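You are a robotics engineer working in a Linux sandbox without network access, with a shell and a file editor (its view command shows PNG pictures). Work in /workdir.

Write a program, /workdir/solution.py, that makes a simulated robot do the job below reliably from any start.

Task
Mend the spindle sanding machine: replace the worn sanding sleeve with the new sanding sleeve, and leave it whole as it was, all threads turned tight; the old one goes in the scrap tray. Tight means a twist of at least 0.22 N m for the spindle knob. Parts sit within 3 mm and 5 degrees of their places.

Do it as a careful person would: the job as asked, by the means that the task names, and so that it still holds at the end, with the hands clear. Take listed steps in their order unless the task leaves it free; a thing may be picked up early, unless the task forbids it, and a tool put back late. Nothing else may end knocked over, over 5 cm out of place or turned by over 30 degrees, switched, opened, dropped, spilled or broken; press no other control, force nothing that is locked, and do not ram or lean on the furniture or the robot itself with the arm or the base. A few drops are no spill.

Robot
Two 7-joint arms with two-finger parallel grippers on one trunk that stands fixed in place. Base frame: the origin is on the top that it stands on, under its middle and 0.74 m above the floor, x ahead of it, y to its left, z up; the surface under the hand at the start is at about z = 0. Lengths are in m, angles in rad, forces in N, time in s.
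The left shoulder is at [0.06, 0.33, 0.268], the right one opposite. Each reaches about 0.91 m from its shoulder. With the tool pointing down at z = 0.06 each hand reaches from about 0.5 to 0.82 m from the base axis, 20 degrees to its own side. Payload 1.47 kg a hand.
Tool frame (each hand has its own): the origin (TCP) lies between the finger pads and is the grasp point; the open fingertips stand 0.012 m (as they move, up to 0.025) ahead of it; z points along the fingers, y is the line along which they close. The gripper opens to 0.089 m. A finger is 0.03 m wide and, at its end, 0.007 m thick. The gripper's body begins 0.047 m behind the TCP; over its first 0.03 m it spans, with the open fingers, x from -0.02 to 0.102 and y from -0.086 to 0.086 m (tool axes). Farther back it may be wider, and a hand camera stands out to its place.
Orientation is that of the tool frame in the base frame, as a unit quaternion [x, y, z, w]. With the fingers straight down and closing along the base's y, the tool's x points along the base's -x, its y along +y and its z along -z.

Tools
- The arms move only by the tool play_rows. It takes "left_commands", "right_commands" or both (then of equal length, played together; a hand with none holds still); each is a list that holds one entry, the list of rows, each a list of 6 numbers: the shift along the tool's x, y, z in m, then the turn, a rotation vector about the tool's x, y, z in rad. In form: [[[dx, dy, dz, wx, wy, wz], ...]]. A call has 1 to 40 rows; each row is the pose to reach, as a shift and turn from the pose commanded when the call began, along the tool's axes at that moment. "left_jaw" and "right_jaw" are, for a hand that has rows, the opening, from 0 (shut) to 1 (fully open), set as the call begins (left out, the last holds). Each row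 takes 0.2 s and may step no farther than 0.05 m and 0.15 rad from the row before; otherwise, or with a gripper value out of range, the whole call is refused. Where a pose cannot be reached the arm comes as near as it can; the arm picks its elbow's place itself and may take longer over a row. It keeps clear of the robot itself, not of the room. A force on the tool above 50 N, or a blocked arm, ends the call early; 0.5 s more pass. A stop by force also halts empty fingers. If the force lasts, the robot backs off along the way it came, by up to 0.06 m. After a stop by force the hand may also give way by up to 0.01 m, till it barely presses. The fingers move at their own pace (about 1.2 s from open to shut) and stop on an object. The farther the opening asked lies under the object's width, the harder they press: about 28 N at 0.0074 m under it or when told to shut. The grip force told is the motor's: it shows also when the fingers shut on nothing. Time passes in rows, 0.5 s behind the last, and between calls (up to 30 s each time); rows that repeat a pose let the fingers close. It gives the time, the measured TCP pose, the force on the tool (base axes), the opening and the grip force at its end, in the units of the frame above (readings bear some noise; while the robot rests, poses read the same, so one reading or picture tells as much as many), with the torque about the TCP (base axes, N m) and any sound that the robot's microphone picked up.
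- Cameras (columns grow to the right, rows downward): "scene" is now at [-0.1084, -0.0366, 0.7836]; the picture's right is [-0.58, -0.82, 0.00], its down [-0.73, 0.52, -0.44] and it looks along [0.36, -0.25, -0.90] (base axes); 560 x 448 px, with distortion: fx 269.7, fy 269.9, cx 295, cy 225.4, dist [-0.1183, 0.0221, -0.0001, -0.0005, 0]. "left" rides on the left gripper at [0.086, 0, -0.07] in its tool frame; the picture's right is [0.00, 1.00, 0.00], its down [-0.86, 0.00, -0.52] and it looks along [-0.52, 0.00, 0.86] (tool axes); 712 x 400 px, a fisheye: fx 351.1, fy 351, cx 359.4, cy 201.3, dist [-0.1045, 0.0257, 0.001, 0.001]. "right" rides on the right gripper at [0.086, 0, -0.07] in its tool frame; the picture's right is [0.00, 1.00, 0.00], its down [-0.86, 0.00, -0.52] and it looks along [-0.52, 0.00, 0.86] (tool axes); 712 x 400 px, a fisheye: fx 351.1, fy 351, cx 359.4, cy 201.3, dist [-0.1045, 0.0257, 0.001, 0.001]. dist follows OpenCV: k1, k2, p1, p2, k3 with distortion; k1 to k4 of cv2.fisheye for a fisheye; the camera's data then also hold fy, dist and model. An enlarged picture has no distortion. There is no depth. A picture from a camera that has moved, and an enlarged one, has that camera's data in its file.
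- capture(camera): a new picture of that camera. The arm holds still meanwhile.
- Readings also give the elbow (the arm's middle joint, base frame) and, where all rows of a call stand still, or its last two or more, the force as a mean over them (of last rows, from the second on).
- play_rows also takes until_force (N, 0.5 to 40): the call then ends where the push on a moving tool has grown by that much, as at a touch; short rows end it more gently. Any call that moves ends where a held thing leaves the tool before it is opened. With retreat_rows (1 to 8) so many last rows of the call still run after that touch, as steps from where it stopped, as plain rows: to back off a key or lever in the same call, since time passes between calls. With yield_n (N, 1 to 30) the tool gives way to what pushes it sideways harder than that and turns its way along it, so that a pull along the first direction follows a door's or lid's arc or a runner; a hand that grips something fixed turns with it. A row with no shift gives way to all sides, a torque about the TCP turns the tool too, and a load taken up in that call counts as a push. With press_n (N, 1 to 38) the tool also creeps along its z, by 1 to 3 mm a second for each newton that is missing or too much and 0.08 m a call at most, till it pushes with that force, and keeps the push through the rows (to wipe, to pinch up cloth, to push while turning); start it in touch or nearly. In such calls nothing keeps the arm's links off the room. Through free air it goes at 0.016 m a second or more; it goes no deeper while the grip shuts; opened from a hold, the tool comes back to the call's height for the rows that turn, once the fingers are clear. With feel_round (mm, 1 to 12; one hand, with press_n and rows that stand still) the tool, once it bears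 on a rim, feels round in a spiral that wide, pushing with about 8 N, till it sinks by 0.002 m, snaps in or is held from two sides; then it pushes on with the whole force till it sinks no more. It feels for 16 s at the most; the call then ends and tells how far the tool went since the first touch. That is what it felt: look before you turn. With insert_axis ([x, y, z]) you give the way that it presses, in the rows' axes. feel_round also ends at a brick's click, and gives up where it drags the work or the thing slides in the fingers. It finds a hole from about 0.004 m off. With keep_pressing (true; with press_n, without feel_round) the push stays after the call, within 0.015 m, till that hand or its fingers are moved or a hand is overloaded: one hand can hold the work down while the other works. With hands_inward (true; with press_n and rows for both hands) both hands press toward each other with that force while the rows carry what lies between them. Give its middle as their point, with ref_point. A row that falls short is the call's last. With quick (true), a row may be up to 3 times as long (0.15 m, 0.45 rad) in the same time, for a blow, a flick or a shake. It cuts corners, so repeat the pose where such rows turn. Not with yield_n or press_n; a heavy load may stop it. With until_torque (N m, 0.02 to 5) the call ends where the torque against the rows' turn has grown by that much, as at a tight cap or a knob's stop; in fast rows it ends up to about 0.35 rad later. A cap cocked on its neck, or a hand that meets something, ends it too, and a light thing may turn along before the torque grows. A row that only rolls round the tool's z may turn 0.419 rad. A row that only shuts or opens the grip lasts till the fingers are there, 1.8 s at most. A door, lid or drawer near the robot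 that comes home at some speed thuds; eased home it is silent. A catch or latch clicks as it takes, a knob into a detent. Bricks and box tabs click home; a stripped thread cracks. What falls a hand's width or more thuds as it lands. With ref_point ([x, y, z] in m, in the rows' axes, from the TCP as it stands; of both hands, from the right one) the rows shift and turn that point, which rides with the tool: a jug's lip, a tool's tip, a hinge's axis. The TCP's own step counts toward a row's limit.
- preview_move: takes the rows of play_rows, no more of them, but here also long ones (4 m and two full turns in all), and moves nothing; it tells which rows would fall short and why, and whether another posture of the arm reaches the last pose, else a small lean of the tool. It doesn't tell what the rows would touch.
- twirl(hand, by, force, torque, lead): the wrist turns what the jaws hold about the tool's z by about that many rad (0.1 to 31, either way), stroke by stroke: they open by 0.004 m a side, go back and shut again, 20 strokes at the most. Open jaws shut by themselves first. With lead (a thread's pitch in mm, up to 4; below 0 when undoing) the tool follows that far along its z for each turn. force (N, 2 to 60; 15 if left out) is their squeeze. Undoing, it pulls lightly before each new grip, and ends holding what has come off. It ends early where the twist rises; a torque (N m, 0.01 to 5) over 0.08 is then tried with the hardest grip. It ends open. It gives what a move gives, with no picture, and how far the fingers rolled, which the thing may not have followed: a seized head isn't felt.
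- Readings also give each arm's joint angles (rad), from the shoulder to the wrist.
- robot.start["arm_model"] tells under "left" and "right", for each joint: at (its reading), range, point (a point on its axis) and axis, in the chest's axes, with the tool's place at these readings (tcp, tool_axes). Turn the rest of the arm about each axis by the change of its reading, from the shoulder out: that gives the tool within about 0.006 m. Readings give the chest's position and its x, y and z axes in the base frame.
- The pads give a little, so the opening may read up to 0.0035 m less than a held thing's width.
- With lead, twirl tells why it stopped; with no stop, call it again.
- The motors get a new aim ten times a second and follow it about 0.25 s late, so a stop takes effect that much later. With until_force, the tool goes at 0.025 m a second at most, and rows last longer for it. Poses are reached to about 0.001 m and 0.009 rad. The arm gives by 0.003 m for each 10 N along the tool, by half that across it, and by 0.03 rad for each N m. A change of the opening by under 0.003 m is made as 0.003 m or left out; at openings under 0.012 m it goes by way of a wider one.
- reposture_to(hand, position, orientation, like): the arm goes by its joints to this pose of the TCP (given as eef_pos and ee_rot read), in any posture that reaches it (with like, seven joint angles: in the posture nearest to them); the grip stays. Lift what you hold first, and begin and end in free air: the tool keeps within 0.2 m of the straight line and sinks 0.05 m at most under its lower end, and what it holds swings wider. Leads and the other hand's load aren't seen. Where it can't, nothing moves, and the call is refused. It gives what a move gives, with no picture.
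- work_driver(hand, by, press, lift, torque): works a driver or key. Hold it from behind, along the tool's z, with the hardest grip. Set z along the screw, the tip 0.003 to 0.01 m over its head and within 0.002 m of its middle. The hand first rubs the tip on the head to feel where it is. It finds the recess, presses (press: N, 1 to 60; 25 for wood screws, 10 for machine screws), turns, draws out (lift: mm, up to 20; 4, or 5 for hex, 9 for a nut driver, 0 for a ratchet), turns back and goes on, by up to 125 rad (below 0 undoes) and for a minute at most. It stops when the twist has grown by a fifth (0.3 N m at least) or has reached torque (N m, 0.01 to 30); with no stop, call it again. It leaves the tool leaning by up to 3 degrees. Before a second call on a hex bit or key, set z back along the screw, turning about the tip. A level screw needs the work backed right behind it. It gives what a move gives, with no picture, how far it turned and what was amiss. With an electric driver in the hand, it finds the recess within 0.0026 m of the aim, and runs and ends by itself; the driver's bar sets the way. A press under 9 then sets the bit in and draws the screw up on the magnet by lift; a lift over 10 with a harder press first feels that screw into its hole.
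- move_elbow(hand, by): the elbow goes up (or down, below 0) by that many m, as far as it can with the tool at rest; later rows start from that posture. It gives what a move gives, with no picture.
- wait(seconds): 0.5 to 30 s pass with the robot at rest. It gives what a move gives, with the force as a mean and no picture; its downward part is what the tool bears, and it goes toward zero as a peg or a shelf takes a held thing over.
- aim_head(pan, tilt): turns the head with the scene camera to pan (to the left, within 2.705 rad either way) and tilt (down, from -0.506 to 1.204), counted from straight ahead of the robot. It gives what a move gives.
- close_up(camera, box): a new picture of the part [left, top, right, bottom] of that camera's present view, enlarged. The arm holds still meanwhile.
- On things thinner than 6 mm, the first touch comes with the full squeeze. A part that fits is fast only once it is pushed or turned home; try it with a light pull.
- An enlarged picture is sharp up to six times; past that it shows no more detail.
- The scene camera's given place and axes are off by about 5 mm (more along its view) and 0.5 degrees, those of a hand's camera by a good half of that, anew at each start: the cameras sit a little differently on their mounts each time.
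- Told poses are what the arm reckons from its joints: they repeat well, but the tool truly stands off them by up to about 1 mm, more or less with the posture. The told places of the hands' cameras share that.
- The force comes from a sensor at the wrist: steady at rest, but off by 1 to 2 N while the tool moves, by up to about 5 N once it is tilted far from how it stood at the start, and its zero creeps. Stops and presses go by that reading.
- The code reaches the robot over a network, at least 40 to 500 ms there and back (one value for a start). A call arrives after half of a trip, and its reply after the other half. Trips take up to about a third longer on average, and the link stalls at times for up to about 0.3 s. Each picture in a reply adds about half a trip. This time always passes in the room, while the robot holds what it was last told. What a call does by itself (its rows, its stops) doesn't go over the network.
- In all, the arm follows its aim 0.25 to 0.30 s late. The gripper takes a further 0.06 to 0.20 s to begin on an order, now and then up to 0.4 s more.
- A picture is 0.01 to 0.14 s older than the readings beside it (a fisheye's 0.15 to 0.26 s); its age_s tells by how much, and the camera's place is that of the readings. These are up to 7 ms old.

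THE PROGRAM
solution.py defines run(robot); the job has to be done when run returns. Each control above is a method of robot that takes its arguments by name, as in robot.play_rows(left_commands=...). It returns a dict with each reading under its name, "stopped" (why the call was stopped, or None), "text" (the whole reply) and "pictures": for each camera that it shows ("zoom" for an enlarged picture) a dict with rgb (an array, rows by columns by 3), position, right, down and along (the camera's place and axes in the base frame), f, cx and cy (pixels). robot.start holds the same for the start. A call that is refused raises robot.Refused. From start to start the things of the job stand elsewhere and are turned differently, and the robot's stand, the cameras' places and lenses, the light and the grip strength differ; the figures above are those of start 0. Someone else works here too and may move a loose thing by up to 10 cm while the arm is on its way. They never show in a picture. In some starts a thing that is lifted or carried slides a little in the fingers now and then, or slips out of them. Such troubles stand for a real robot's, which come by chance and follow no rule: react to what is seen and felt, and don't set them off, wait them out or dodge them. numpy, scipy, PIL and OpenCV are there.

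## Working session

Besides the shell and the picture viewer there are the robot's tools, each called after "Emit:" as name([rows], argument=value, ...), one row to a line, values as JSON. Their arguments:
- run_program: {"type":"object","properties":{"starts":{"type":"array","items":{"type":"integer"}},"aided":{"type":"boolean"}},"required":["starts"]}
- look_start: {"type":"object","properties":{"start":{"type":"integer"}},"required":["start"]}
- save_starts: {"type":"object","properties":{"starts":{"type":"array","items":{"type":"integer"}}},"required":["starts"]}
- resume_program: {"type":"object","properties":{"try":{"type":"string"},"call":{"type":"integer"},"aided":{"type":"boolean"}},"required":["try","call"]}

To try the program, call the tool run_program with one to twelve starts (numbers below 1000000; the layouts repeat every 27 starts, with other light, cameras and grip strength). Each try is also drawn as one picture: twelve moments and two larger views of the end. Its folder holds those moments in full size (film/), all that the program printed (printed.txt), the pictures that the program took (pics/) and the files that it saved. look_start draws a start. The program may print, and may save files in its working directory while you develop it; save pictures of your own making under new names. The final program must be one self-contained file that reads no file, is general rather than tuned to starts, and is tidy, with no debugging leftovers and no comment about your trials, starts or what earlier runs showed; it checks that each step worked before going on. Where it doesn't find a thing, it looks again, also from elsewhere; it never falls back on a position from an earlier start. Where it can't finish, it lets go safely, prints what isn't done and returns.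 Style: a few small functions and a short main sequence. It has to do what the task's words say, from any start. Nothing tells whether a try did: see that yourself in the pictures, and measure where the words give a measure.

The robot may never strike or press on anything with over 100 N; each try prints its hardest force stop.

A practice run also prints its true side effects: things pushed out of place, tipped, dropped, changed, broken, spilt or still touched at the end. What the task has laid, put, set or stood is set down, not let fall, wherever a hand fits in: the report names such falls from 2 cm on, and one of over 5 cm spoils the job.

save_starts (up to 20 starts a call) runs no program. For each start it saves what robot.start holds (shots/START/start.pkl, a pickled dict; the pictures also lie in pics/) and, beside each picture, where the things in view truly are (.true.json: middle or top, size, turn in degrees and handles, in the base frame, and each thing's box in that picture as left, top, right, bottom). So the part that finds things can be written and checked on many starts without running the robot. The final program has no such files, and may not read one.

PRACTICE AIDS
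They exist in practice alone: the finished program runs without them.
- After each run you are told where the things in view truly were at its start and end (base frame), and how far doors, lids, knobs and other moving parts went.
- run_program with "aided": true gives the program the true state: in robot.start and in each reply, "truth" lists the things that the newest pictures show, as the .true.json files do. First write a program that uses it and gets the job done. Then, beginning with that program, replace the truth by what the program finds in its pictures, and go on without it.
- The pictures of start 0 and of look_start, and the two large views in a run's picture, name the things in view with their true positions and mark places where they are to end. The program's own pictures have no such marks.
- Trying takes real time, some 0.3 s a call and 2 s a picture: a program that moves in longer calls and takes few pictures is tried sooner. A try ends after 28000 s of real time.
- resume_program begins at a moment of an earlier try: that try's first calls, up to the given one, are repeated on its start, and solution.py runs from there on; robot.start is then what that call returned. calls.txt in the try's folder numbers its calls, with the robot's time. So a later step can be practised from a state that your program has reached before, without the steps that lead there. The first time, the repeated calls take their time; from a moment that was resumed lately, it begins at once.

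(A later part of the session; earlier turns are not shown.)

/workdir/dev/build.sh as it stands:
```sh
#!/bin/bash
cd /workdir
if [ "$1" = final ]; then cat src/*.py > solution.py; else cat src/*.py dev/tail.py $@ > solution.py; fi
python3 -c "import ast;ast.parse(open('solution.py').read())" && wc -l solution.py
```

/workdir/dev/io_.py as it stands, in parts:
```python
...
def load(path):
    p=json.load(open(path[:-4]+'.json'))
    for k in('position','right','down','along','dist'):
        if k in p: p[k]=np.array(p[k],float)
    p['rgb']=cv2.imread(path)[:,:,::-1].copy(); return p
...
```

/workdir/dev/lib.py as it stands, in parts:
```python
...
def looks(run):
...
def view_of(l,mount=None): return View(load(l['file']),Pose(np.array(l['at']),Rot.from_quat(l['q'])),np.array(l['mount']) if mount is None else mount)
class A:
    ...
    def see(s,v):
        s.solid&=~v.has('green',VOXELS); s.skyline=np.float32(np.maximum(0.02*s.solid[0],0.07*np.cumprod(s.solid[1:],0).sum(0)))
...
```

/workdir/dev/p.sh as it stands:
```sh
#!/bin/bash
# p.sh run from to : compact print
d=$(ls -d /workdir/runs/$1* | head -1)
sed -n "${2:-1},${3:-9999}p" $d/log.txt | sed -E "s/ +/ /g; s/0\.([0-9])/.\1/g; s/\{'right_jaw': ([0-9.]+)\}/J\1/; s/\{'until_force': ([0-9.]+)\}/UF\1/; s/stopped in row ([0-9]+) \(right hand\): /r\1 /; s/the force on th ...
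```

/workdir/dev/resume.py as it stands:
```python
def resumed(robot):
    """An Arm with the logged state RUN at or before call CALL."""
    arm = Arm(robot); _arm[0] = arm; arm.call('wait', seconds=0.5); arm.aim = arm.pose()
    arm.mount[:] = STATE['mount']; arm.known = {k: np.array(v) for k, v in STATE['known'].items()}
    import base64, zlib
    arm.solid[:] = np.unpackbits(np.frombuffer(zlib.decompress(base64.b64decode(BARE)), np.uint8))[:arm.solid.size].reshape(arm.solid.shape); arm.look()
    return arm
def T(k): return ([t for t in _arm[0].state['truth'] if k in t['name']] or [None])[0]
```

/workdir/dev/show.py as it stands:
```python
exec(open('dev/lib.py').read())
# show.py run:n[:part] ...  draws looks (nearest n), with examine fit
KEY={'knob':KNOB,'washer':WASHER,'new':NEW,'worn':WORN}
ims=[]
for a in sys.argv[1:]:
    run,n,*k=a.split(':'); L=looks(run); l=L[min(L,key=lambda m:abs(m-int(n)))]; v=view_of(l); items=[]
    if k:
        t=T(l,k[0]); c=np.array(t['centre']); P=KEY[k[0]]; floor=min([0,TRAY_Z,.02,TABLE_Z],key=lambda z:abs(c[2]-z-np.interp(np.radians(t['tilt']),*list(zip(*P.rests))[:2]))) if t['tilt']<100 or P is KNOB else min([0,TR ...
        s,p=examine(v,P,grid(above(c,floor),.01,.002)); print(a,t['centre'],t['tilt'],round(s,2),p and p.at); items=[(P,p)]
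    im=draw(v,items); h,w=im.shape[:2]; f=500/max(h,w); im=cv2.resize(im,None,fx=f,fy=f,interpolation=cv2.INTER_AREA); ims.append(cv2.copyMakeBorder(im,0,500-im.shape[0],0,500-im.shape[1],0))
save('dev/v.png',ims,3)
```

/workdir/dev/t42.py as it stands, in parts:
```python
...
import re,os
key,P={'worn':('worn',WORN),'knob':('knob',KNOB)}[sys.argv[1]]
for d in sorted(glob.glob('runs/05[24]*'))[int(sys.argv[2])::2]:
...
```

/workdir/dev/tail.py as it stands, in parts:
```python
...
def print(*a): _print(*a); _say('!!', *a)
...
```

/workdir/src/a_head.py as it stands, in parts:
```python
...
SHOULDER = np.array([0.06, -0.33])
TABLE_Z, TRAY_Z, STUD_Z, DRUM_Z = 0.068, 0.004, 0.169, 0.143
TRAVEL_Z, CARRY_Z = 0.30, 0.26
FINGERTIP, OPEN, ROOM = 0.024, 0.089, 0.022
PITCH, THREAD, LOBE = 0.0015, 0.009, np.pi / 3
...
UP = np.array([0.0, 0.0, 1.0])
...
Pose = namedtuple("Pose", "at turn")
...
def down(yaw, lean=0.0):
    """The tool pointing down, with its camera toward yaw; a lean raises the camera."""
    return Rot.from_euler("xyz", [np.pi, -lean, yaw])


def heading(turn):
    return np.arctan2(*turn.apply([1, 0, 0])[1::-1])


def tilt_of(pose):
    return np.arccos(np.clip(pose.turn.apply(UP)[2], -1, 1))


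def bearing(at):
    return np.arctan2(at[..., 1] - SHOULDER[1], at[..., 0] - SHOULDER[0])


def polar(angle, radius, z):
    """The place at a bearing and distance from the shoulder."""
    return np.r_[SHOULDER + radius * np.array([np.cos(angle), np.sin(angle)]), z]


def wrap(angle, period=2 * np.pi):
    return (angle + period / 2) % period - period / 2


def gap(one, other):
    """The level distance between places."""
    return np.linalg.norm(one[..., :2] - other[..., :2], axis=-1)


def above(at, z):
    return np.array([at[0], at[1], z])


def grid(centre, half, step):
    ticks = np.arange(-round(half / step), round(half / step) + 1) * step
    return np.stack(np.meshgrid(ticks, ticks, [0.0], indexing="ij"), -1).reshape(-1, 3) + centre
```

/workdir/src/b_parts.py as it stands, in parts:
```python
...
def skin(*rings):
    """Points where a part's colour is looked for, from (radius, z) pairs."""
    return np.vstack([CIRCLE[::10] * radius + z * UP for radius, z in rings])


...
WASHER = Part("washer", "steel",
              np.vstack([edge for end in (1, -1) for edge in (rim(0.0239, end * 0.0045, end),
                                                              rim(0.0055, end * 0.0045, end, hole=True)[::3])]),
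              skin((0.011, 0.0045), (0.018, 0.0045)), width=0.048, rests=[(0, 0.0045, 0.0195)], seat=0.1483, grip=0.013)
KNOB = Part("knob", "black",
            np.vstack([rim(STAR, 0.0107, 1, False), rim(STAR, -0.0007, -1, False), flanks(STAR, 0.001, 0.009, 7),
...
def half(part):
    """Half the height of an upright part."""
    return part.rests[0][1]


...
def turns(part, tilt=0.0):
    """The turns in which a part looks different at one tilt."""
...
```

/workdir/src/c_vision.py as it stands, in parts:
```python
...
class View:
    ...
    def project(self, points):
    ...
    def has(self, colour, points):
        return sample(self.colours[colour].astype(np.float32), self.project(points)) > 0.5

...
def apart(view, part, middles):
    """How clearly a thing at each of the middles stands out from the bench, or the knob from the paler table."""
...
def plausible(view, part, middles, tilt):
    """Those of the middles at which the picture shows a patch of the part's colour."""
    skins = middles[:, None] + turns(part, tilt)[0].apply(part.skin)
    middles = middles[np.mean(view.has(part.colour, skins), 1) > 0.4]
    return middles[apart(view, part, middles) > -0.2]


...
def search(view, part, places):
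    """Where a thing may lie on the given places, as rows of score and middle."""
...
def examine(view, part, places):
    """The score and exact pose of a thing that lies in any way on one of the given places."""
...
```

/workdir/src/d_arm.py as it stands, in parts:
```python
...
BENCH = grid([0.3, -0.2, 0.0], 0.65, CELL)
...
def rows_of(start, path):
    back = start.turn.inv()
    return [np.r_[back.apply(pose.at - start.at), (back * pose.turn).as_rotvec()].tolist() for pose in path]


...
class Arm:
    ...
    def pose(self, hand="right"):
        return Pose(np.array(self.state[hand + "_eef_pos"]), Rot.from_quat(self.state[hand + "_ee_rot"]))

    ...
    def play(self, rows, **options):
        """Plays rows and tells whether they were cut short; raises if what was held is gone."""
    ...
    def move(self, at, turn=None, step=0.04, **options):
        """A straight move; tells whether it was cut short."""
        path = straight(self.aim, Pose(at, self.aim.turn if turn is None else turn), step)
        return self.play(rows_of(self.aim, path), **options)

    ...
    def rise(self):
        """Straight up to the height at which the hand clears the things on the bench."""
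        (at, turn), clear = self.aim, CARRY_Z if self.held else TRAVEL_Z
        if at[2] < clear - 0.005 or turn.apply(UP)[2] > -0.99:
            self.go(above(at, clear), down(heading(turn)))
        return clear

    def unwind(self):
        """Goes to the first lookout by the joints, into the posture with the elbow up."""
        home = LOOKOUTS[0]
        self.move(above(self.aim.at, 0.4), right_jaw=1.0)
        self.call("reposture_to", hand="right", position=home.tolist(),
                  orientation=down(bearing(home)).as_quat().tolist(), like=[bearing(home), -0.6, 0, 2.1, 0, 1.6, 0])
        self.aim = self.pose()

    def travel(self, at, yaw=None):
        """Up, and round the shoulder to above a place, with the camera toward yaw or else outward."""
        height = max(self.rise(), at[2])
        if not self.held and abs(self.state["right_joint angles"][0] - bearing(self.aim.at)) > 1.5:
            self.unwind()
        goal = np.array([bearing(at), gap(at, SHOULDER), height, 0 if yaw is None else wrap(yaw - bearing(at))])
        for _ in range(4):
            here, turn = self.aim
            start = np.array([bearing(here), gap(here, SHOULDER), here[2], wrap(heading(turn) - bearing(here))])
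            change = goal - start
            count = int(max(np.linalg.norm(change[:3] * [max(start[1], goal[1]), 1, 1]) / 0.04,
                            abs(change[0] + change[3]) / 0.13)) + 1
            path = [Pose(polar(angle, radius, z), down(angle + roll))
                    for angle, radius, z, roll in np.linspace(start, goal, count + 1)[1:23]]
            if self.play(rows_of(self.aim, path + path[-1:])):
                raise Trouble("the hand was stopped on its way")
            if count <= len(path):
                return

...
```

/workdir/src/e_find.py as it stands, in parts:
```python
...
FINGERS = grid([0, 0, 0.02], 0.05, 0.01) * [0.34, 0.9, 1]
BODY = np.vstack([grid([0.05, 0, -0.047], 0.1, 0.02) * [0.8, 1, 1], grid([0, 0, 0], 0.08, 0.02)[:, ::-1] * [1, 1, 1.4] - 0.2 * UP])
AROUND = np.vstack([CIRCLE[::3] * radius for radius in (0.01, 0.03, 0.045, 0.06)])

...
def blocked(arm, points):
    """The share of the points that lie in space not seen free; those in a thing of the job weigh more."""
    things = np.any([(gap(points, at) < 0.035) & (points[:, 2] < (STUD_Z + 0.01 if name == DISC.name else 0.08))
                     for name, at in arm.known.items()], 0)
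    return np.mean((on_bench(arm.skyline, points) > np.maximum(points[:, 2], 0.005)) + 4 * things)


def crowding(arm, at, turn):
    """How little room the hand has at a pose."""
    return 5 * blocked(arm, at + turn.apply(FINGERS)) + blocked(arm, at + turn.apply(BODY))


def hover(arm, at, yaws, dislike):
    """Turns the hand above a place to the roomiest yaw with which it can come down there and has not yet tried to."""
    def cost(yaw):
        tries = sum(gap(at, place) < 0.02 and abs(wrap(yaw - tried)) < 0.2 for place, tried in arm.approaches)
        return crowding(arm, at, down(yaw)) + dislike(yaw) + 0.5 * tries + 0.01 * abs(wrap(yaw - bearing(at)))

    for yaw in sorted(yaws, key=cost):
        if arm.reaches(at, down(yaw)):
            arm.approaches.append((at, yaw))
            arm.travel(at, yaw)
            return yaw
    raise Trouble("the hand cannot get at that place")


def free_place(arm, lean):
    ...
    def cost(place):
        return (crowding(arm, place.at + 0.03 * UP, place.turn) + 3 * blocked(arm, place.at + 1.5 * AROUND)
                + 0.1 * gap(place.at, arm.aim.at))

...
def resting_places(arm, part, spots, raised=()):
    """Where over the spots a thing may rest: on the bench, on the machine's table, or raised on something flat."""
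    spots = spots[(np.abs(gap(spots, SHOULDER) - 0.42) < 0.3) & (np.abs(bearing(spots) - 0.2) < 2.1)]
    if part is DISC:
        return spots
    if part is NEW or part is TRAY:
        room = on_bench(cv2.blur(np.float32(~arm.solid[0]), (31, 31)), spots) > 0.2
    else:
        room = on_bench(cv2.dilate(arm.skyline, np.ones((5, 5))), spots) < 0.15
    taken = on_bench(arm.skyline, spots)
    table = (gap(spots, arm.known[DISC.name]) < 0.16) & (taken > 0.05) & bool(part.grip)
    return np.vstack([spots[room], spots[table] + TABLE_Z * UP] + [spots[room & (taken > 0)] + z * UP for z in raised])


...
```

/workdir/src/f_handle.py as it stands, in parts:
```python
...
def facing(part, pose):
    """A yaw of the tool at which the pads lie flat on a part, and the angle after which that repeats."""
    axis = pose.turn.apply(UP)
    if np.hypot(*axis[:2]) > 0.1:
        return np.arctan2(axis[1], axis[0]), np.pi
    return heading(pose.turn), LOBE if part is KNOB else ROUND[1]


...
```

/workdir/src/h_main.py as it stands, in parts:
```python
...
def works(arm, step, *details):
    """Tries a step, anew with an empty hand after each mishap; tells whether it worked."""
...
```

View /workdir/dev/v.png

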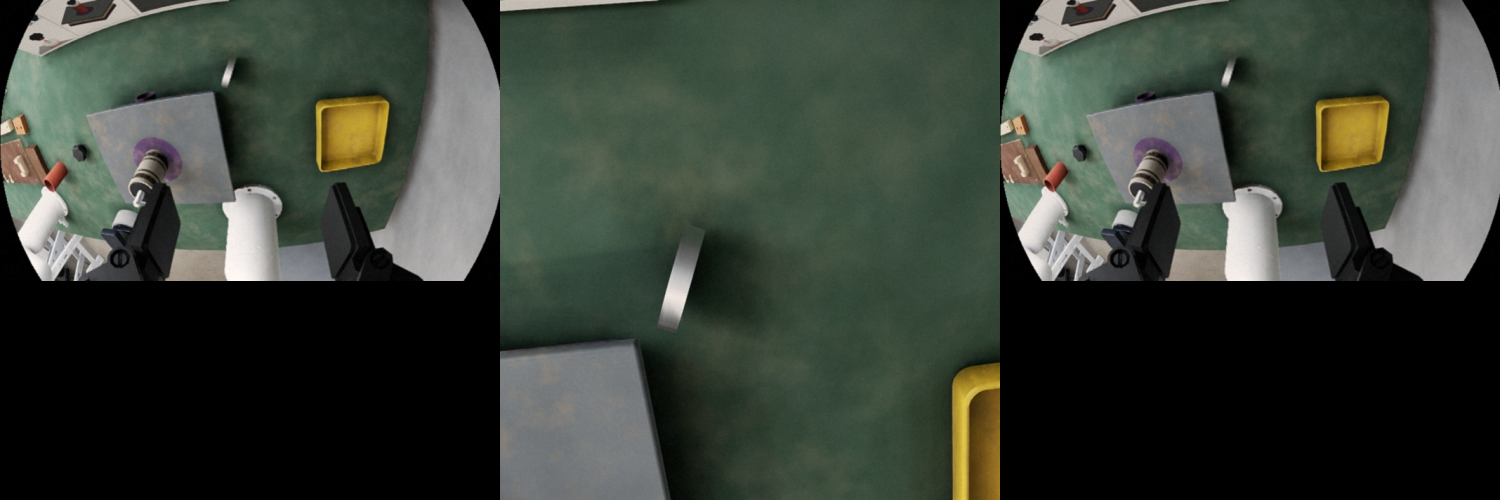

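```bash
cd /workdir && cp -r src old/src_1030 && python3 - <<'E'
def sub(f,a,b):
    s=open('src/'+f).read(); assert s.count(a)==1,(f,a,s.count(a)); open('src/'+f,'w').write(s.replace(a,b))
sub('b_parts.py','''skin((0.011, 0.0045), (0.018, 0.0045)), width=0.048, rests=[(0, 0.0045, 0.0195)], seat=0.1483, grip=0.013)''',
'''skin((0.011, 0.0045), (0.018, 0.0045)), width=0.048,
              rests=[(0, 0.0045, 0.0195), (np.pi / 2, 0.024, 0.004)], seat=0.1483, grip=0.013)''')
sub('c_vision.py','''    skins = middles[:, None] + turns(part, tilt)[0].apply(part.skin)
    middles = middles[np.mean(view.has(part.colour, skins), 1) > 0.4]''',
'''    patch = turns(part, tilt)[0].apply(part.skin)
    patch = np.clip(patch, -half(part), half(part)) if tilt else patch
    middles = middles[np.mean(view.has(part.colour, middles[:, None] + patch), 1) > 0.4]''')
sub('d_arm.py','turn.apply(UP)[2] > -0.99:','turn.apply(UP)[2] > -0.999:')
sub('d_arm.py','self.move(above(self.aim.at, 0.4), right_jaw=1.0)','self.move(above(self.aim.at, 0.4))')
sub('d_arm.py','if not self.held and abs(self.state','if abs(self.state')
sub('d_arm.py','''            if self.play(rows_of(self.aim, path + path[-1:])):
''','''            if self.play(rows_of(self.aim, path + path[-1:])):
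                reached = np.argmin([gap(pose.at, self.aim.at) for pose in path])
                self.move(*(path[reached - 4] if reached >= 4 else (here, turn)))
''')
sub('e_find.py','''    for yaw in sorted(yaws, key=cost):
        if arm.reaches''','''    for yaw in sorted(yaws, key=cost):
        if abs(wrap(yaw - bearing(at))) < WRIST_ROLL and arm.reaches''')
sub('e_find.py','''BODY = np.vstack([grid([0.05, 0, -0.047], 0.1, 0.02) * [0.8, 1, 1], grid([0, 0, 0], 0.08, 0.02)[:, ::-1] * [1, 1, 1.4] - 0.2 * UP])''',
'''BODY = np.vstack([grid([0.05, 0, -0.047], 0.1, 0.02) * [0.8, 1, 1],
                  grid([0, 0, 0], 0.08, 0.02)[:, ::-1] * [1, 1, 1.4] - [0.06, 0, 0.2]])''')
sub('e_find.py','place.at + 0.03 * UP, place.turn','place.at + 0.02 * UP, place.turn')
sub('e_find.py','''(np.abs(bearing(spots) - 0.2) < 2.1)]''','''(np.abs(bearing(spots) - 0.2) < 2.1) & (spots[:, 0] < AHEAD)]''')
sub('a_head.py','TRAVEL_Z, CARRY_Z = 0.30, 0.26\n','TRAVEL_Z, CARRY_Z, AHEAD, WRIST_ROLL = 0.30, 0.26, 0.57, 2.6\n')
E
cat > dev/t43.py <<'E'
exec(open('dev/lib.py').read())
import re
# free places for the leaning hand, old and new body model
OLD=np.vstack([grid([0.05, 0, -0.047], 0.1, 0.02) * [0.8, 1, 1], grid([0, 0, 0], 0.08, 0.02)[:, ::-1] * [1, 1, 1.4] - 0.2 * UP]); NEWB=BODY
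rng=np.random.default_rng(0); res={0:[],1:[]}
for d in sorted(glob.glob('runs/05[45]*')):
    st=[json.loads(l[9:]) for l in open(d+'/log.txt') if l.startswith('   STATE')]
    for s in (st[1],st[-1]):
        arm=A(); arm.solid=np.load(f"{d}/bare{s['n']}.npy"); arm.skyline=np.float32(np.maximum(0.02*arm.solid[0],0.07*np.cumprod(arm.solid[1:],0).sum(0)))
        arm.known={k:np.array(v) for k,v in s['known'].items() if k!='knob'}; here=polar(rng.uniform(-1.3,1.3),.35,.26)
        spots = [spot for spot in grid(BENCH.mean(0), 0.39, 0.03) if abs(gap(spot, SHOULDER) - 0.38) < 0.14]
        places = [Pose(spot, down(bearing(spot) + roll, 1.25)) for spot in spots for roll in (-2.0, -1.6, -1.2, 1.2, 1.6, 2.0)]
        out=[]
        for k,(B,z) in enumerate(((OLD,.03),(NEWB,.02))):
            BODY=B
            cost=lambda place:(crowding(arm, place.at + z * UP, place.turn) + 3 * blocked(arm, place.at + 1.5 * AROUND)+ 0.1 * gap(place.at, here))
            p=min(places,key=cost); back=-np.array([np.cos(heading(p.turn)),np.sin(heading(p.turn)),0])
            line=lambda a,b:p.at+np.linspace(a,b,20)[:,None]*back
            box=lambda pts,c,h:np.min(np.max(np.abs(pts-c)[:,:2]-h,1))
            tray=box(line(.05,.17),arm.known['tray'],.065)-.045; mach=box(line(.05,.26),arm.known['machine'],[.1,.115])-.045; new=gap(line(.05,.26),arm.known['new sleeve']).min()-.022-.045
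            res[k].append(min(tray,mach,new)); out.append(f"{p.at[:2].round(2)} roll={wrap(heading(p.turn)-bearing(p.at)):.1f} c={cost(p):.2f} T{tray:.2f} M{mach:.2f} N{new:.2f}")
        print(d[5:],*out,sep=' | ',flush=True)
print({k:np.mean(np.array(v)<0) for k,v in res.items()})
E
python3 dev/t43.py
```

```text
054_start0 | [0.33 0.1 ] roll=2.0 c=0.08 T0.49 M0.11 N0.12 | [0.33 0.1 ] roll=2.0 c=0.13 T0.49 M0.11 N0.12
054_start0 | [ 0.06 -0.59] roll=-1.2 c=0.03 T-0.10 M0.14 N0.24 | [0.3  0.01] roll=-1.6 c=0.05 T0.45 M0.07 N0.17
054_start10 | [ 0.06 -0.59] roll=-1.2 c=0.01 T-0.10 M0.14 N0.61 | [0.15 0.04] roll=1.6 c=0.09 T0.42 M0.02 N0.07
054_start10 | [ 0.39 -0.56] roll=-2.0 c=0.03 T0.10 M0.13 N0.66 | [ 0.39 -0.56] roll=-2.0 c=0.06 T0.10 M0.13 N0.66
054_start13 | [ 0.36 -0.41] roll=1.2 c=0.07 T-0.08 M0.10 N0.43 | [ 0.39 -0.53] roll=-1.2 c=0.12 T0.06 M0.03 N0.31
054_start13 | [0.24 0.01] roll=-1.6 c=0.00 T0.45 M0.07 N0.17 | [0.27 0.01] roll=-1.6 c=0.01 T0.45 M0.07 N0.17
054_start14 | [ 0.24 -0.08] roll=-2.0 c=0.02 T0.48 M0.10 N0.09 | [ 0.24 -0.08] roll=-2.0 c=0.03 T0.48 M0.10 N0.09
054_start14 | [0.3  0.04] roll=-2.0 c=0.02 T0.60 M0.22 N0.11 | [0.06 0.13] roll=1.2 c=0.04 T0.58 M0.17 N0.06
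054_start21 | [ 0.06 -0.59] roll=-1.2 c=0.05 T-0.10 M0.14 N0.46 | [0.33 0.1 ] roll=-1.2 c=0.12 T0.52 M0.14 N0.03
054_start21 | [0.15 0.04] roll=2.0 c=0.01 T0.46 M0.08 N0.17 | [0.15 0.1 ] roll=2.0 c=0.01 T0.52 M0.14 N0.23
054_start22 | [0.18 0.04] roll=2.0 c=0.02 T0.46 M0.08 N0.05 | [0.15 0.07] roll=1.6 c=0.02 T0.45 M0.06 N0.05
054_start22 | [ 0.06 -0.59] roll=-1.2 c=0.01 T-0.10 M0.14 N0.24 | [0.15 0.01] roll=2.0 c=0.07 T0.43 M0.05 N0.15
054_start23 | [ 0.06 -0.59] roll=-1.2 c=0.06 T-0.10 M0.14 N0.46 | [0.33 0.1 ] roll=-1.2 c=0.11 T0.52 M0.14 N0.04
054_start23 | [ 0.06 -0.59] roll=-1.2 c=0.01 T-0.10 M0.14 N0.46 | [ 0.39 -0.59] roll=-1.6 c=0.02 T0.09 M0.11 N0.48
054_start24 | [0.09 0.13] roll=1.2 c=0.04 T0.47 M0.05 N-0.02 | [0.06 0.13] roll=1.6 c=0.05 T0.55 M0.17 N0.06
054_start24 | [ 0.39 -0.56] roll=-2.0 c=0.02 T0.10 M0.13 N0.51 | [ 0.39 -0.59] roll=-2.0 c=0.04 T0.10 M0.16 N0.54
054_start25 | [0.3  0.01] roll=-2.0 c=0.01 T0.47 M0.09 N0.12 | [0.36 0.07] roll=-1.2 c=0.02 T0.50 M0.12 N0.10
054_start25 | [0.42 0.01] roll=-2.0 c=0.03 T0.47 M0.09 N0.21 | [0.42 0.01] roll=-1.2 c=0.03 T0.45 M0.07 N0.18
054_start5 | [ 0.06 -0.59] roll=-1.2 c=0.03 T-0.10 M0.14 N0.46 | [0.3  0.07] roll=2.0 c=0.09 T0.47 M0.09 N0.11
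054_start5 | [ 0.06 -0.59] roll=-1.2 c=0.04 T-0.10 M0.14 N0.24 | [0.33 0.01] roll=-2.0 c=0.04 T0.47 M0.09 N0.19
054_start6 | [ 0.39 -0.53] roll=-2.0 c=0.07 T0.10 M0.11 N0.47 | [0.33 0.07] roll=-1.2 c=0.10 T0.50 M0.12 N0.03
054_start6 | [ 0.39 -0.53] roll=-2.0 c=0.06 T0.10 M0.11 N0.47 | [ 0.39 -0.53] roll=-2.0 c=0.10 T0.10 M0.11 N0.47
054_start7 | [0.12 0.07] roll=1.2 c=0.04 T0.40 M-0.02 N0.07 | [0.3  0.04] roll=-1.2 c=0.06 T0.46 M0.08 N0.04
054_start7 | [0.33 0.01] roll=-2.0 c=0.02 T0.47 M0.09 N0.19 | [0.27 0.01] roll=-1.6 c=0.02 T0.45 M0.08 N0.17
055_start10 | [0.36 0.01] roll=-1.2 c=0.03 T0.44 M0.06 N0.02 | [0.15 0.04] roll=1.6 c=0.06 T0.42 M0.02 N0.07
055_start10 | [ 0.39 -0.53] roll=-2.0 c=0.02 T0.10 M0.11 N0.62 | [ 0.39 -0.53] roll=-2.0 c=0.04 T0.10 M0.11 N0.62
055_start13 | [ 0.36 -0.41] roll=1.2 c=0.08 T-0.08 M0.10 N0.43 | [0.33 0.1 ] roll=-1.2 c=0.12 T0.52 M0.14 N0.03
055_start13 | [0.15 0.01] roll=2.0 c=0.00 T0.44 M0.05 N0.15 | [0.24 0.01] roll=-1.6 c=0.01 T0.46 M0.07 N0.17
055_start14 | [ 0.24 -0.08] roll=-2.0 c=0.02 T0.48 M0.10 N0.09 | [ 0.24 -0.08] roll=-2.0 c=0.03 T0.48 M0.10 N0.09
055_start14 | [ 0.24 -0.08] roll=-2.0 c=0.02 T0.48 M0.10 N0.09 | [ 0.24 -0.08] roll=-2.0 c=0.03 T0.48 M0.10 N0.09
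055_start17 | [0.3  0.04] roll=-1.2 c=0.04 T0.46 M0.09 N0.06 | [0.3  0.04] roll=-1.2 c=0.05 T0.46 M0.09 N0.06
055_start17 | [ 0.42 -0.38] roll=1.2 c=0.01 T0.00 M0.07 N0.21 | [ 0.39 -0.5 ] roll=-2.0 c=0.04 T0.09 M0.09 N0.27
055_start2 | [ 0.42 -0.41] roll=1.2 c=0.07 T-0.06 M0.10 N0.42 | [0.33 0.07] roll=-1.2 c=0.07 T0.50 M0.12 N0.05
055_start2 | [0.33 0.01] roll=-2.0 c=0.02 T0.47 M0.09 N0.18 | [0.33 0.01] roll=-1.6 c=0.02 T0.46 M0.08 N0.17
055_start21 | [ 0.06 -0.59] roll=-1.2 c=0.04 T-0.10 M0.14 N0.46 | [0.33 0.1 ] roll=-1.2 c=0.13 T0.52 M0.14 N0.03
055_start21 | [ 0.39 -0.53] roll=-2.0 c=0.02 T0.10 M0.11 N0.29 | [ 0.39 -0.53] roll=-2.0 c=0.03 T0.10 M0.11 N0.29
055_start23 | [ 0.06 -0.59] roll=-1.2 c=0.04 T-0.10 M0.14 N0.46 | [ 0.39 -0.53] roll=-2.0 c=0.09 T0.10 M0.11 N0.50
055_start23 | [0.24 0.01] roll=-1.6 c=0.00 T0.45 M0.07 N0.17 | [0.27 0.01] roll=-1.6 c=0.00 T0.45 M0.07 N0.17
055_start24 | [0.09 0.13] roll=1.2 c=0.02 T0.47 M0.05 N-0.02 | [0.06 0.13] roll=1.6 c=0.03 T0.55 M0.17 N0.06
055_start24 | [ 0.06 -0.59] roll=-1.2 c=0.04 T-0.10 M0.14 N0.24 | [0.36 0.01] roll=-1.2 c=0.05 T0.44 M0.06 N0.17
055_start26 | [ 0.39 -0.41] roll=1.2 c=0.04 T-0.04 M0.10 N0.54 | [ 0.45 -0.41] roll=1.2 c=0.08 T0.02 M0.10 N0.56
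055_start26 | [ 0.39 -0.47] roll=-1.2 c=0.00 T0.06 M0.01 N0.09 | [ 0.39 -0.53] roll=-2.0 c=0.05 T0.10 M0.11 N0.29
055_start5 | [0.39 0.04] roll=-1.2 c=0.03 T0.47 M0.09 N0.02 | [0.3  0.07] roll=2.0 c=0.05 T0.47 M0.09 N0.11
055_start5 | [ 0.06 -0.59] roll=-1.2 c=0.03 T-0.10 M0.14 N0.24 | [0.3  0.01] roll=-1.6 c=0.05 T0.46 M0.07 N0.17
055_start6 | [ 0.39 -0.41] roll=1.2 c=0.05 T-0.04 M0.10 N0.40 | [0.33 0.07] roll=-1.2 c=0.07 T0.50 M0.12 N0.03
055_start6 | [0.24 0.01] roll=-1.6 c=0.00 T0.45 M0.07 N0.16 | [0.27 0.01] roll=-1.6 c=0.00 T0.46 M0.07 N0.16
055_start8 | [ 0.06 -0.59] roll=-1.2 c=0.03 T-0.10 M0.14 N0.46 | [0.33 0.07] roll=-1.2 c=0.08 T0.50 M0.12 N0.05
055_start8 | [0.33 0.01] roll=-2.0 c=0.02 T0.47 M0.09 N0.19 | [0.27 0.01] roll=-1.6 c=0.03 T0.45 M0.07 N0.17
{0: np.float64(0.4375), 1: np.float64(0.0)}
```

```bash
cd /workdir && cat > dev/t44.py <<'E'
exec(open('dev/lib.py').read())
L=looks('055_start10'); arm=A(); st=[json.loads(l[9:]) for l in open('runs/055_start10/log.txt') if l.startswith('   STATE')]; arm.known={k:np.array(v) for k,v in st[-1]['known'].items()}
c=np.array([.354,-.327,.024]); k=0
for n,l in L.items():
    v=view_of(l)
    if not l['zoom']: arm.see(v)
    if n<132 or n>230: continue
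    px=v.project(c); h,w=v.picture['rgb'].shape[:2]
    if not(0<px[0]<w and 0<px[1]<h): continue
    t0=time.time()
    if l['zoom']:
        s,p=examine(v,WASHER,resting_places(arm,WASHER,grid(above(c,0),.03,.002),(TRAY_Z,.012,.02))); print(n,'zoom',round(s,2),p and (p.at,round(tilt_of(p),2),facing(WASHER,p)),round(time.time()-t0,1))
    else:
        rows=search(v,WASHER,resting_places(arm,WASHER,BENCH)); g=gap(rows[:,1:],c); print(n,f"{rows[g<.025,0].max(initial=0):.2f}/{rows[g>.04,0].max(initial=0):.2f}",rows[np.argmax(rows[:,0]),1:],round(time.time()-t0,1))
E
python3 dev/t44.py; cat dev/t38.py
```

```text
136 0.73/0.65 [ 0.355 -0.33   0.024] 2.5
137 zoom 0.72 (array([ 0.3533, -0.3279,  0.024 ]), np.float64(1.57), (np.float64(1.1425790629020616), 3.141592653589793)) 0.8
138 0.74/0.67 [ 0.345 -0.325  0.024] 2.9
140 0.63/0.61 [ 0.35  -0.325  0.024] 3.1
141 zoom 0.61 (array([ 0.3528, -0.3269,  0.024 ]), np.float64(1.57), (np.float64(1.1415433215782254), 3.141592653589793)) 0.8
143 0.69/0.56 [ 0.345 -0.325  0.024] 3.1
144 zoom 0.75 (array([ 0.353 , -0.3269,  0.024 ]), np.float64(1.57), (np.float64(1.142500235175453), 3.141592653589793)) 1.1
146 0.55/0.46 [ 0.345 -0.335  0.024] 2.8
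149 0.00/0.70 [0.07  0.265 0.024] 3.1
152 0.24/0.75 [ 0.315 -0.525  0.024] 4.0
155 0.57/0.76 [ 0.51  -0.345  0.024] 4.7
158 0.64/0.60 [ 0.36  -0.33   0.024] 3.3
159 zoom 0.63 (array([ 0.3531, -0.3273,  0.024 ]), np.float64(1.57), (np.float64(1.1433874896742766), 3.141592653589793)) 0.4
161 0.56/0.65 [ 0.335 -0.2    0.024] 3.2
163 0.69/0.71 [ 0.465 -0.275  0.024] 3.4
164 zoom 0.74 (array([ 0.3543, -0.3274,  0.024 ]), np.float64(1.57), (np.float64(1.1385911731926392), 3.141592653589793)) 0.7
169 0.55/0.66 [ 0.465 -0.29   0.024] 2.6
172 0.46/0.53 [ 0.48  -0.125  0.024] 2.9
174 0.58/0.64 [ 0.335 -0.285  0.092] 3.3
175 zoom 0.66 (array([ 0.3527, -0.3272,  0.024 ]), np.float64(1.57), (np.float64(1.1435587528600235), 3.141592653589793)) 1.1
177 0.26/0.67 [0.005 0.045 0.024] 3.7
179 0.23/0.65 [ 0.465 -0.235  0.024] 2.5
182 0.52/0.70 [ 0.41  -0.405  0.024] 3.7
184 0.50/0.79 [ 0.465 -0.29   0.024] 2.5
185 zoom 0.19 (array([ 0.35  , -0.3368,  0.024 ]), np.float64(1.57), (np.float64(1.1480740946106045), 3.141592653589793)) 0.5
190 0.59/0.59 [ 0.355 -0.325  0.024] 3.9
194 0.74/0.75 [ 0.465 -0.255  0.024] 2.8
195 zoom 0.72 (array([ 0.3536, -0.3283,  0.024 ]), np.float64(1.57), (np.float64(1.14260229394099), 3.141592653589793)) 0.8
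196 0.74/0.74 [ 0.465 -0.26   0.024] 3.1
198 0.60/0.63 [ 0.485 -0.11   0.024] 3.1
199 zoom 0.65 (array([ 0.3529, -0.3267,  0.024 ]), np.float64(1.57), (np.float64(1.1425221003125619), 3.141592653589793)) 0.7
206 0.59/0.60 [ 0.46  -0.25   0.024] 3.0
207 zoom 0.75 (array([ 0.3533, -0.3274,  0.024 ]), np.float64(1.57), (np.float64(1.1435457144152463), 3.141592653589793)) 0.9
209 0.55/0.62 [-0.02   0.385  0.024] 2.6
211 0.29/0.78 [ 0.025 -0.45   0.024] 3.1
214 0.22/0.76 [-0.055  0.36   0.024] 3.3
217 0.59/0.74 [ 0.5   -0.345  0.024] 5.1
220 0.55/0.66 [ 0.335 -0.2    0.024] 2.5
222 0.68/0.70 [ 0.465 -0.28   0.024] 2.8
223 zoom 0.74 (array([ 0.3536, -0.3274,  0.024 ]), np.float64(1.57), (np.float64(1.1397070208953821), 3.141592653589793)) 0.8
228 0.46/0.55 [-0.035  0.36   0.024] 3.4
230 0.60/0.62 [ 0.335 -0.25   0.092] 3.4
exec(open('dev/lib.py').read())
import pickle
S=[s for s in pickle.load(open('dev/set.pkl','rb')) if s['part']=='knob' and s['score']>.2 and s['run'][:3] in('046','048','051','052','043') ][int(sys.argv[1])::2]
for s in S:
    v=view_of(s['l']); P=KNOB; t=s['t']
    if s['true']: c=np.array(t['centre']); lv=[min([0,TRAY_Z,.02,TABLE_Z],key=lambda z:abs(c[2]-z-np.interp(np.radians(t['tilt']),*list(zip(*P.rests))[:2])))]
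    else: c=s['at']; lv=[round(c[2]-np.interp(np.radians(s['tilt']),*list(zip(*P.rests))[:2]),3)]
    sc,p=examine(v,P,np.vstack([grid(above(c,z),.006,.002) for z in lv]))
    print(s['true'],t and t['tilt'],lv[0],'old',s['score'],s['tilt'],'new %.2f'%sc,p and round(np.degrees(tilt_of(p))),p and s['true'] and round(1e3*gap(p.at,c),1),s['run'],s['n'],flush=True)
```

```bash
cd /workdir && python3 - <<'E'
def sub(f,a,b):
    s=open('src/'+f).read(); assert s.count(a)==1,(f,a,s.count(a)); open('src/'+f,'w').write(s.replace(a,b))
sub('c_vision.py','''    return middles[apart(view, part, middles) > -0.2]''','''    return middles[apart(view, part, middles) > (0.7 if part is WASHER and tilt else -0.2)]''')
E
python3 dev/t44.py | cut -c1-70 | paste - - ; sed -e "s/'knob':('knob',KNOB)/'knob':('knob',KNOB),'washer':('washer',WASHER)/; s/05\[24\]/05[25]/" dev/t42.py > dev/t45.py; (python3 dev/t45.py washer 0 > /tmp/a0 & python3 dev/t45.py washer 1 > /tmp/a1; wait); cat /tmp/a0 /tmp/a1
```

```text
136 0.73/0.47 [ 0.355 -0.33   0.024] 0.4	137 zoom 0.72 (array([ 0.3533, -0.3279,  0.024 ]), np.float64(1.57), (
138 0.74/0.40 [ 0.345 -0.325  0.024] 0.5	140 0.63/0.29 [ 0.35  -0.325  0.024] 0.5
141 zoom 0.61 (array([ 0.3528, -0.3269,  0.024 ]), np.float64(1.57), (	143 0.69/0.29 [ 0.345 -0.325  0.024] 0.4
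144 zoom 0.75 (array([ 0.353 , -0.3269,  0.024 ]), np.float64(1.57), (	146 0.55/0.46 [ 0.345 -0.335  0.024] 0.4
149 0.00/0.33 [ 0.245  -0.31    0.0045] 0.4	152 0.20/0.40 [ 0.24   -0.21    0.0725] 0.5
155 0.57/0.59 [0.24  0.03  0.024] 0.8	158 0.64/0.44 [ 0.36  -0.33   0.024] 0.5
159 zoom 0.63 (array([ 0.3531, -0.3273,  0.024 ]), np.float64(1.57), (	161 0.56/0.50 [ 0.355 -0.325  0.024] 0.4
163 0.69/0.36 [ 0.345 -0.325  0.024] 0.4	164 zoom 0.74 (array([ 0.3543, -0.3274,  0.024 ]), np.float64(1.57), (
169 0.17/0.55 [0.235  0.05   0.0045] 0.4	172 0.46/0.37 [ 0.35  -0.34   0.024] 0.5
174 0.58/0.35 [ 0.36  -0.33   0.024] 0.6	175 zoom 0.66 (array([ 0.3527, -0.3272,  0.024 ]), np.float64(1.57), (
177 0.18/0.32 [ 0.255  -0.24    0.0045] 0.6	179 0.23/0.40 [0.03   0.01   0.0045] 0.4
182 0.00/0.39 [ 0.385  -0.235   0.0045] 0.5	184 0.50/0.41 [ 0.345 -0.34   0.024] 0.4
185 zoom 0.12 (array([ 0.3458, -0.335 ,  0.0045]), np.float64(0.0), (n	190 0.59/0.54 [ 0.355 -0.325  0.024] 0.6
194 0.74/0.53 [ 0.355 -0.33   0.024] 0.6	195 zoom 0.72 (array([ 0.3536, -0.3283,  0.024 ]), np.float64(1.57), (
196 0.74/0.50 [ 0.345 -0.325  0.024] 0.5	198 0.60/0.35 [ 0.35  -0.325  0.024] 0.5
199 zoom 0.65 (array([ 0.3529, -0.3267,  0.024 ]), np.float64(1.57), (	206 0.59/0.35 [ 0.345 -0.325  0.024] 0.4
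207 zoom 0.75 (array([ 0.3533, -0.3274,  0.024 ]), np.float64(1.57), (	209 0.55/0.43 [ 0.345 -0.335  0.024] 0.5
211 0.24/0.42 [-0.04    0.345   0.0045] 0.5	214 0.20/0.38 [ 0.235  -0.21    0.0725] 0.5
217 0.59/0.61 [0.24  0.03  0.024] 0.8	220 0.55/0.51 [ 0.355 -0.325  0.024] 0.6
222 0.68/0.39 [ 0.345 -0.325  0.024] 0.5	223 zoom 0.74 (array([ 0.3536, -0.3274,  0.024 ]), np.float64(1.57), (
228 0.46/0.38 [ 0.35  -0.34   0.024] 0.5	230 0.60/0.33 [ 0.36  -0.33   0.024] 0.5
052_start15 ([0.285, -0.22, 0.073], 0) ['0.73/0.42'] 0
052_start2 ([0.398, -0.319, 0.005], 180) ['0.63/0.34', '0.91/0.34'] 1
055_start10 ([0.354, -0.327, 0.024], 90) ['0.74/0.37', '0.55/0.46', '0.20/0.39'] 1
055_start2 ([0.341, -0.356, 0.005], 180) ['0.96/0.35', '1.03/0.45'] 1
055_start23 ([0.259, -0.152, 0.073], 180) ['0.67/0.40'] 0
055_start6 ([0.302, -0.113, 0.073], 0) ['0.66/0.33'] 0Traceback (most recent call last):
  File "/workdir/dev/t45.py", line 24, in <module>
    print(d[5:],t and (t['centre'],t['tilt']),res,round(dt),flush=True)
                                                        ^^
NameError: name 'dt' is not defined. Did you mean: 'd'?
```

```bash
cd /workdir && cat > dev/t46.py <<'E'
exec(open('dev/lib.py').read())
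import re
for d in sorted(glob.glob('runs/05[45]*'))[int(sys.argv[1])::2]:
    if sorted(glob.glob(d+'*'))[0]!=d or d.endswith('055_start10'): continue
    L=looks(d[5:]); lines=open(d+'/log.txt').read().split('\n'); out=[]
    for a,b in zip(lines,lines[1:]):
        m=re.match(r'\s*#(\d+) close_up',a)
        if m and b.startswith(' * examine washer') and int(m[1]) in L:
            l=L[int(m[1])]; v=view_of(l); near=np.array(l['zoom']); old=float(b.split()[3])
            pl=np.vstack([grid(above(near,z),.03,.002) for z in (0,TABLE_Z)])
            s0,p0=examine(v,WASHER._replace(rests=WASHER.rests[:1]),pl)
            W=WASHER; WASHER=W._replace(rests=W.rests[1:]); s1,p1=examine(v,WASHER,pl); WASHER=W
            out.append(f"{s0:.2f}/{s1:.2f}"+('!' if s1>max(s0,.3) else ''))
    print(d[5:],*out,flush=True)
E
(python3 dev/t46.py 0 > /tmp/a0 & python3 dev/t46.py 1 > /tmp/a1; wait); cat /tmp/a0 /tmp/a1
```

```text
054_start0 0.89/0.23 0.89/0.28 0.87/0.27
054_start13 0.89/0.28 0.88/0.20 0.88/0.28
054_start21 0.88/0.26 0.88/0.24 0.86/0.25 0.21/0.00 0.89/0.30 0.86/0.29 0.90/0.29 0.87/0.29 0.89/0.29 0.87/0.28 0.90/0.28 0.16/0.00 0.90/0.28 0.14/0.00
054_start23
054_start25 0.90/0.30 0.91/0.23 0.90/0.21
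054_start6 0.89/0.14
055_start14
055_start2 0.00/0.16 0.90/0.13 0.87/0.31 0.90/0.17 0.86/0.30 0.87/0.26 0.87/0.23 0.90/0.26 0.89/0.29 0.87/0.19 0.00/0.00 0.90/0.31 0.88/0.23 0.90/0.31 0.88/0.29
055_start23 0.89/0.28 0.88/0.25 0.90/0.17 0.90/0.17 0.88/0.27 0.18/0.00 0.88/0.00 0.82/0.00
055_start26 0.86/0.00 0.89/0.00 0.91/0.30 0.90/0.29 0.91/0.29
055_start6 0.18/0.11 0.88/0.00 0.86/0.08 0.89/0.29 0.90/0.29 0.88/0.26 0.89/0.26 0.88/0.26
054_start10 0.90/0.26
054_start14 0.89/0.27
054_start22 0.89/0.30 0.89/0.24 0.87/0.27 0.00/0.00 0.89/0.28 0.87/0.26 0.89/0.29 0.87/0.26 0.89/0.23 0.88/0.28
054_start24 0.87/0.17
054_start5 0.90/0.17 0.89/0.29 0.88/0.26
054_start7 0.90/0.28 0.91/0.28 0.88/0.28
055_start13 0.25/0.06 0.88/0.00 0.83/0.00 0.89/0.29 0.89/0.29 0.89/0.28 0.89/0.24 0.87/0.26 0.11/0.00 0.87/0.00 0.85/0.00
055_start17 0.84/0.00 0.83/0.00 0.90/0.31 0.89/0.25 0.88/0.24 0.89/0.29 0.87/0.26 0.89/0.24 0.88/0.26 0.16/0.00 0.86/0.00 0.85/0.00
055_start21 0.00/0.00 0.88/0.27 0.88/0.24 0.89/0.21 0.88/0.12 0.87/0.21 0.89/0.16 0.86/0.23 0.11/0.00 0.88/0.26 0.87/0.30
055_start24 0.08/0.24 0.88/0.29 0.85/0.25 0.88/0.30 0.84/0.25 0.88/0.22 0.87/0.15 0.87/0.25 0.08/0.28 0.87/0.28 0.82/0.25
055_start5 0.11/0.00 0.85/0.00 0.85/0.00 0.89/0.18 0.90/0.32 0.87/0.26
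055_start8 0.91/0.26 0.90/0.28 0.89/0.23 0.91/0.00 0.82/0.00
```

```bash
cd /workdir && cat dev/rb.py dev/resume.py; cat dev/_state.py | cut -c1-300; grep -n "STATE" runs/055_start10/log.txt | cut -c1-30 | head -4; sed -n 130,137p runs/055_start10/calls.txt | cut -c1-150
```

```text
# rb.py RUN CALL experiment.py [python text]: builds an experiment that resumes there
import sys,glob,json,numpy as np,base64,zlib,os
run,call=sys.argv[1],int(sys.argv[2]); d=sorted(glob.glob(f'/workdir/runs/{run}*'))[0]
S=[json.loads(l[9:]) for l in open(d+'/log.txt') if l.startswith('   STATE')]; s=[x for x in S if x['n']<=call][-1]
b=base64.b64encode(zlib.compress(np.packbits(np.load(f"{d}/bare{s['n']}.npy")).tobytes())).decode()
open('/workdir/dev/_state.py','w').write(f"STATE={s!r}\nBARE={b!r}\n"+' '.join(sys.argv[4:])+'\n')
os.system(f'/workdir/dev/build.sh dev/resume.py dev/_state.py {sys.argv[3]}'); print([x['n'] for x in S])


def resumed(robot):
    """An Arm with the logged state RUN at or before call CALL."""
    arm = Arm(robot); _arm[0] = arm; arm.call('wait', seconds=0.5); arm.aim = arm.pose()
    arm.mount[:] = STATE['mount']; arm.known = {k: np.array(v) for k, v in STATE['known'].items()}
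    import base64, zlib
    arm.solid[:] = np.unpackbits(np.frombuffer(zlib.decompress(base64.b64decode(BARE)), np.uint8))[:arm.solid.size].reshape(arm.solid.shape); arm.look()
    return arm
def T(k): return ([t for t in _arm[0].state['truth'] if k in t['name']] or [None])[0]
STATE={'n': 127, 'mount': [0.002974906650510519, 0.0006187081619340456, 0.0013779937699963443, 0.0011394688429262197, 0.004162062645328532], 'known': {'machine': [0.23937949009708354, -0.1951394229327322, 0.068], 'new sleeve': [0.19655486830759009, 0.09856516913965205, 0.0375], 'knob': [0.3300701208
BARE='eJztXc3r50har+o0kxGbzoCCLfR22t2Dogv2cQ7jpEFwTzL+A7IN4nlmb63OdmXow1wWVw+eFHrZPS7iUTz9Mgw4x9mrKHSWEcZXOkMrnaGzKVMvz1PP81S+ievCyu7WB/olqcrz8qmn6ptUPalYW1BQUFDwk4tv/4VS6su/Yb/zl28Za19RDtfU461kua6+8ofrdZVQafxvu1UY1AG28vWovN4qTEcVuq1Cf1CunYlHApqtwnhUYfPXHpVXW/l8VKHbJeEBE5CTUPdMQE5C8sqRlJPQjPhfs0eCTp
SEED=1; N=10; PARTS_=[WASHER, NEW]
44:   STATE {"n": 25, "mount":
152:   STATE {"n": 119, "mount
176:   STATE {"n": 134, "mount
260:   STATE {"n": 192, "mount
130 267.9 s play_rows
131 269.4 s play_rows
132 269.9 s capture
133 271.2 s play_rows
134 272.5 s play_rows
135 276.2 s play_rows
136 276.6 s capture
137 277.2 s close_up
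```

```bash
cd /workdir && cat > dev/x10.py <<'E'

def run(robot):
    arm = resumed(robot); print(works(arm, shift, WASHER, park), T('washer'))
E
python3 dev/rb.py 055_start10 134 dev/x10.py
```

```text
1078 solution.py
[25, 119, 134, 192, 248, 300, 354]
```

Emit:
resume_program(try="055_start10", call=134, aided=true)

```text
start 10: the program ran to its end; ended at 413 s after 67 calls; force stops 0; side effects: none; picture: runs/056_start10/film.png
truly, at the start (base frame, m): new sanding sleeve middle [0.19, 0.168, 0.038], turned 139.0 degrees; drum washer middle [0.24, -0.195, 0.149], turned -90.0 degrees; spindle knob middle [0.24, -0.195, 0.166], turned -90.0 degrees; worn sanding sleeve middle [0.24, -0.195, 0.106], turned -90.0 degrees; sleeve tray top [0.225, -0.525, 0.004], turned -88.0 degrees; sander leaflet middle [0.568, -0.135, 0.133], turned -93.0 degrees; spindle sanding machine middle [0.241, -0.195, 0.085], turned -90.0 degrees
truly, at the end (base frame, m): new sanding sleeve middle [0.19, 0.168, 0.038], turned 139.0 degrees; drum washer middle [0.354, -0.327, 0.024], turned 155.0 degrees; spindle knob middle [0.24, 0.04, 0.013], turned -58.0 degrees; worn sanding sleeve middle [0.24, -0.195, 0.106], turned -90.0 degrees; sleeve tray top [0.225, -0.525, 0.004], turned -88.0 degrees; spindle sanding machine middle [0.242, -0.195, 0.085], turned -90.0 degrees; scrap tray middle [0.225, -0.525, 0.015], turned -88.0 degrees; sander leaflet middle [0.568, -0.135, 0.133], turned -93.0 degrees
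Mishap: the washer is not where it should be.
Mishap: the washer is not where it should be.
Mishap: the washer is not where it should be.
Mishap: the washer is not where it should be.
Mishap: the washer is not where it should be.
Mishap: the washer is not where it should be.
False {'name': 'drum washer', 'centre': [0.354, -0.327, 0.024], 'size': [0.048, 0.048, 0.009], 'yaw': 155.0, 'tilt': 90, 'foot_top_z': [-0.005, 0.053]}
```

```bash
cd /workdir && W=170 dev/p.sh 056 1 26; python3 dev/show.py 056:8 056:9:washer 056:19:washer
```

```text
 #1 wait0 {'seconds': .5} t=273.9 p=[ .3537 -.3605 .3003] yaw=-1.752 z=[ .003 -0. ] F=[.3, .5, -.4] T=.0 w=.0752 q=[-.3, -.7, .2] e=.53 
 #2 capture new [.19, .168, .038]/0 drum[.354, -.327, .024]/90 spin[.24, .04, .013]/0 worn[.24, -.195, .106]/0
== fetch washer t=273.9
 STATE {"n": 2, "mount": [.0012651268303383696, -.0034654476521264028, .0032500183453321343, -.00398915383553311, .002803442153274362], "known": {"machine": [.24033297157
== pick_up washer t=273.9
 #3 play14 t=278.2 p=[ .3539 -.3604 .2994] yaw=-.112 z=[0. .002] F=[.1, .4, -.3] T=.0 w=.0752 q=[.1, -.6, -.1] e=.54 
 #4 capture new [.19, .168, .038]/0 drum[.354, -.327, .024]/90 spin[.24, .04, .013]/0 worn[.24, -.195, .106]/0
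 #5 close_up 
 * examine washer .72 [ .3537 -.3279 .024 ] tilt=90 hd=2.71 (.2s)
 #6 preview every row is in reach
 #7 play12 t=283.4 p=[ .3536 -.3282 .2995] yaw=-1.479 z=[-.003 -0. ] F=[-.1, .5, -.3] T=.01 w=.0752 q=[-.3, -.7, .2] e=.53 
 #8 play40 {'until_force': 8, 'right_jaw': .79} t=292.7 p=[ .3544 -.3377 .0933] yaw=-1.479 z=[-.003 -0. ] F=[.2, .5, .0] T=.01 w=.0703 q=[-.3, -.4, .3] e=.56 
 #9 capture new [.19, .168, .038]/0 drum[.354, -.327, .024]/90 spin[.24, .04, .013]/0 worn[.24, -.195, .106]/0
 #10 close_up 
 * examine washer .17 [ .3276 -.306 .0725] tilt=0 hd=-.03 (.5s)
!! Mishap: the washer is not where it should be.
== let_go t=292.7
 #11 play1 J.84 t=295.7 p=[ .3545 -.3378 .0934] yaw=-1.479 z=[-.003 -0. ] F=[.3, .4, -.3] T=.01 w=.0752 q=[-.3, -.4, .3] e=.56 
 #12 play7 t=298.0 p=[ .3542 -.3381 .3003] yaw=-1.476 z=[-.001 -.001] F=[.3, .6, -.3] T=.0 w=.0752 q=[-.3, -.7, .2] e=.53 
== fetch washer t=298.0
 STATE {"n": 12, "mount": [.0012651268303383696, -.0034654476521264028, .0032500183453321343, -.00398915383553311, .002803442153274362], "known": {"machine": [.2403329715
== pick_up washer t=298.0
 #13 play2 t=299.2 p=[ .3539 -.3283 .3001] yaw=-1.595 z=[0. 0.] F=[.1, .1, -.3] T=.0 w=.0752 q=[-.3, -.7, .2] e=.53 
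 #14 capture new [.19, .168, .038]/0 drum[.354, -.327, .024]/90 spin[.24, .04, .013]/0 worn[.24, -.195, .106]/0
 #15 close_up 
 * examine washer .73 [ .3536 -.3262 .024 ] tilt=90 hd=2.72 (.4s)
056:9:washer [0.354, -0.327, 0.024] 90 0.13 [ 0.3584 -0.3236  0.024 ]
056:19:washer [0.354, -0.327, 0.024] 90 0.19 [ 0.3575 -0.319   0.024 ]
```

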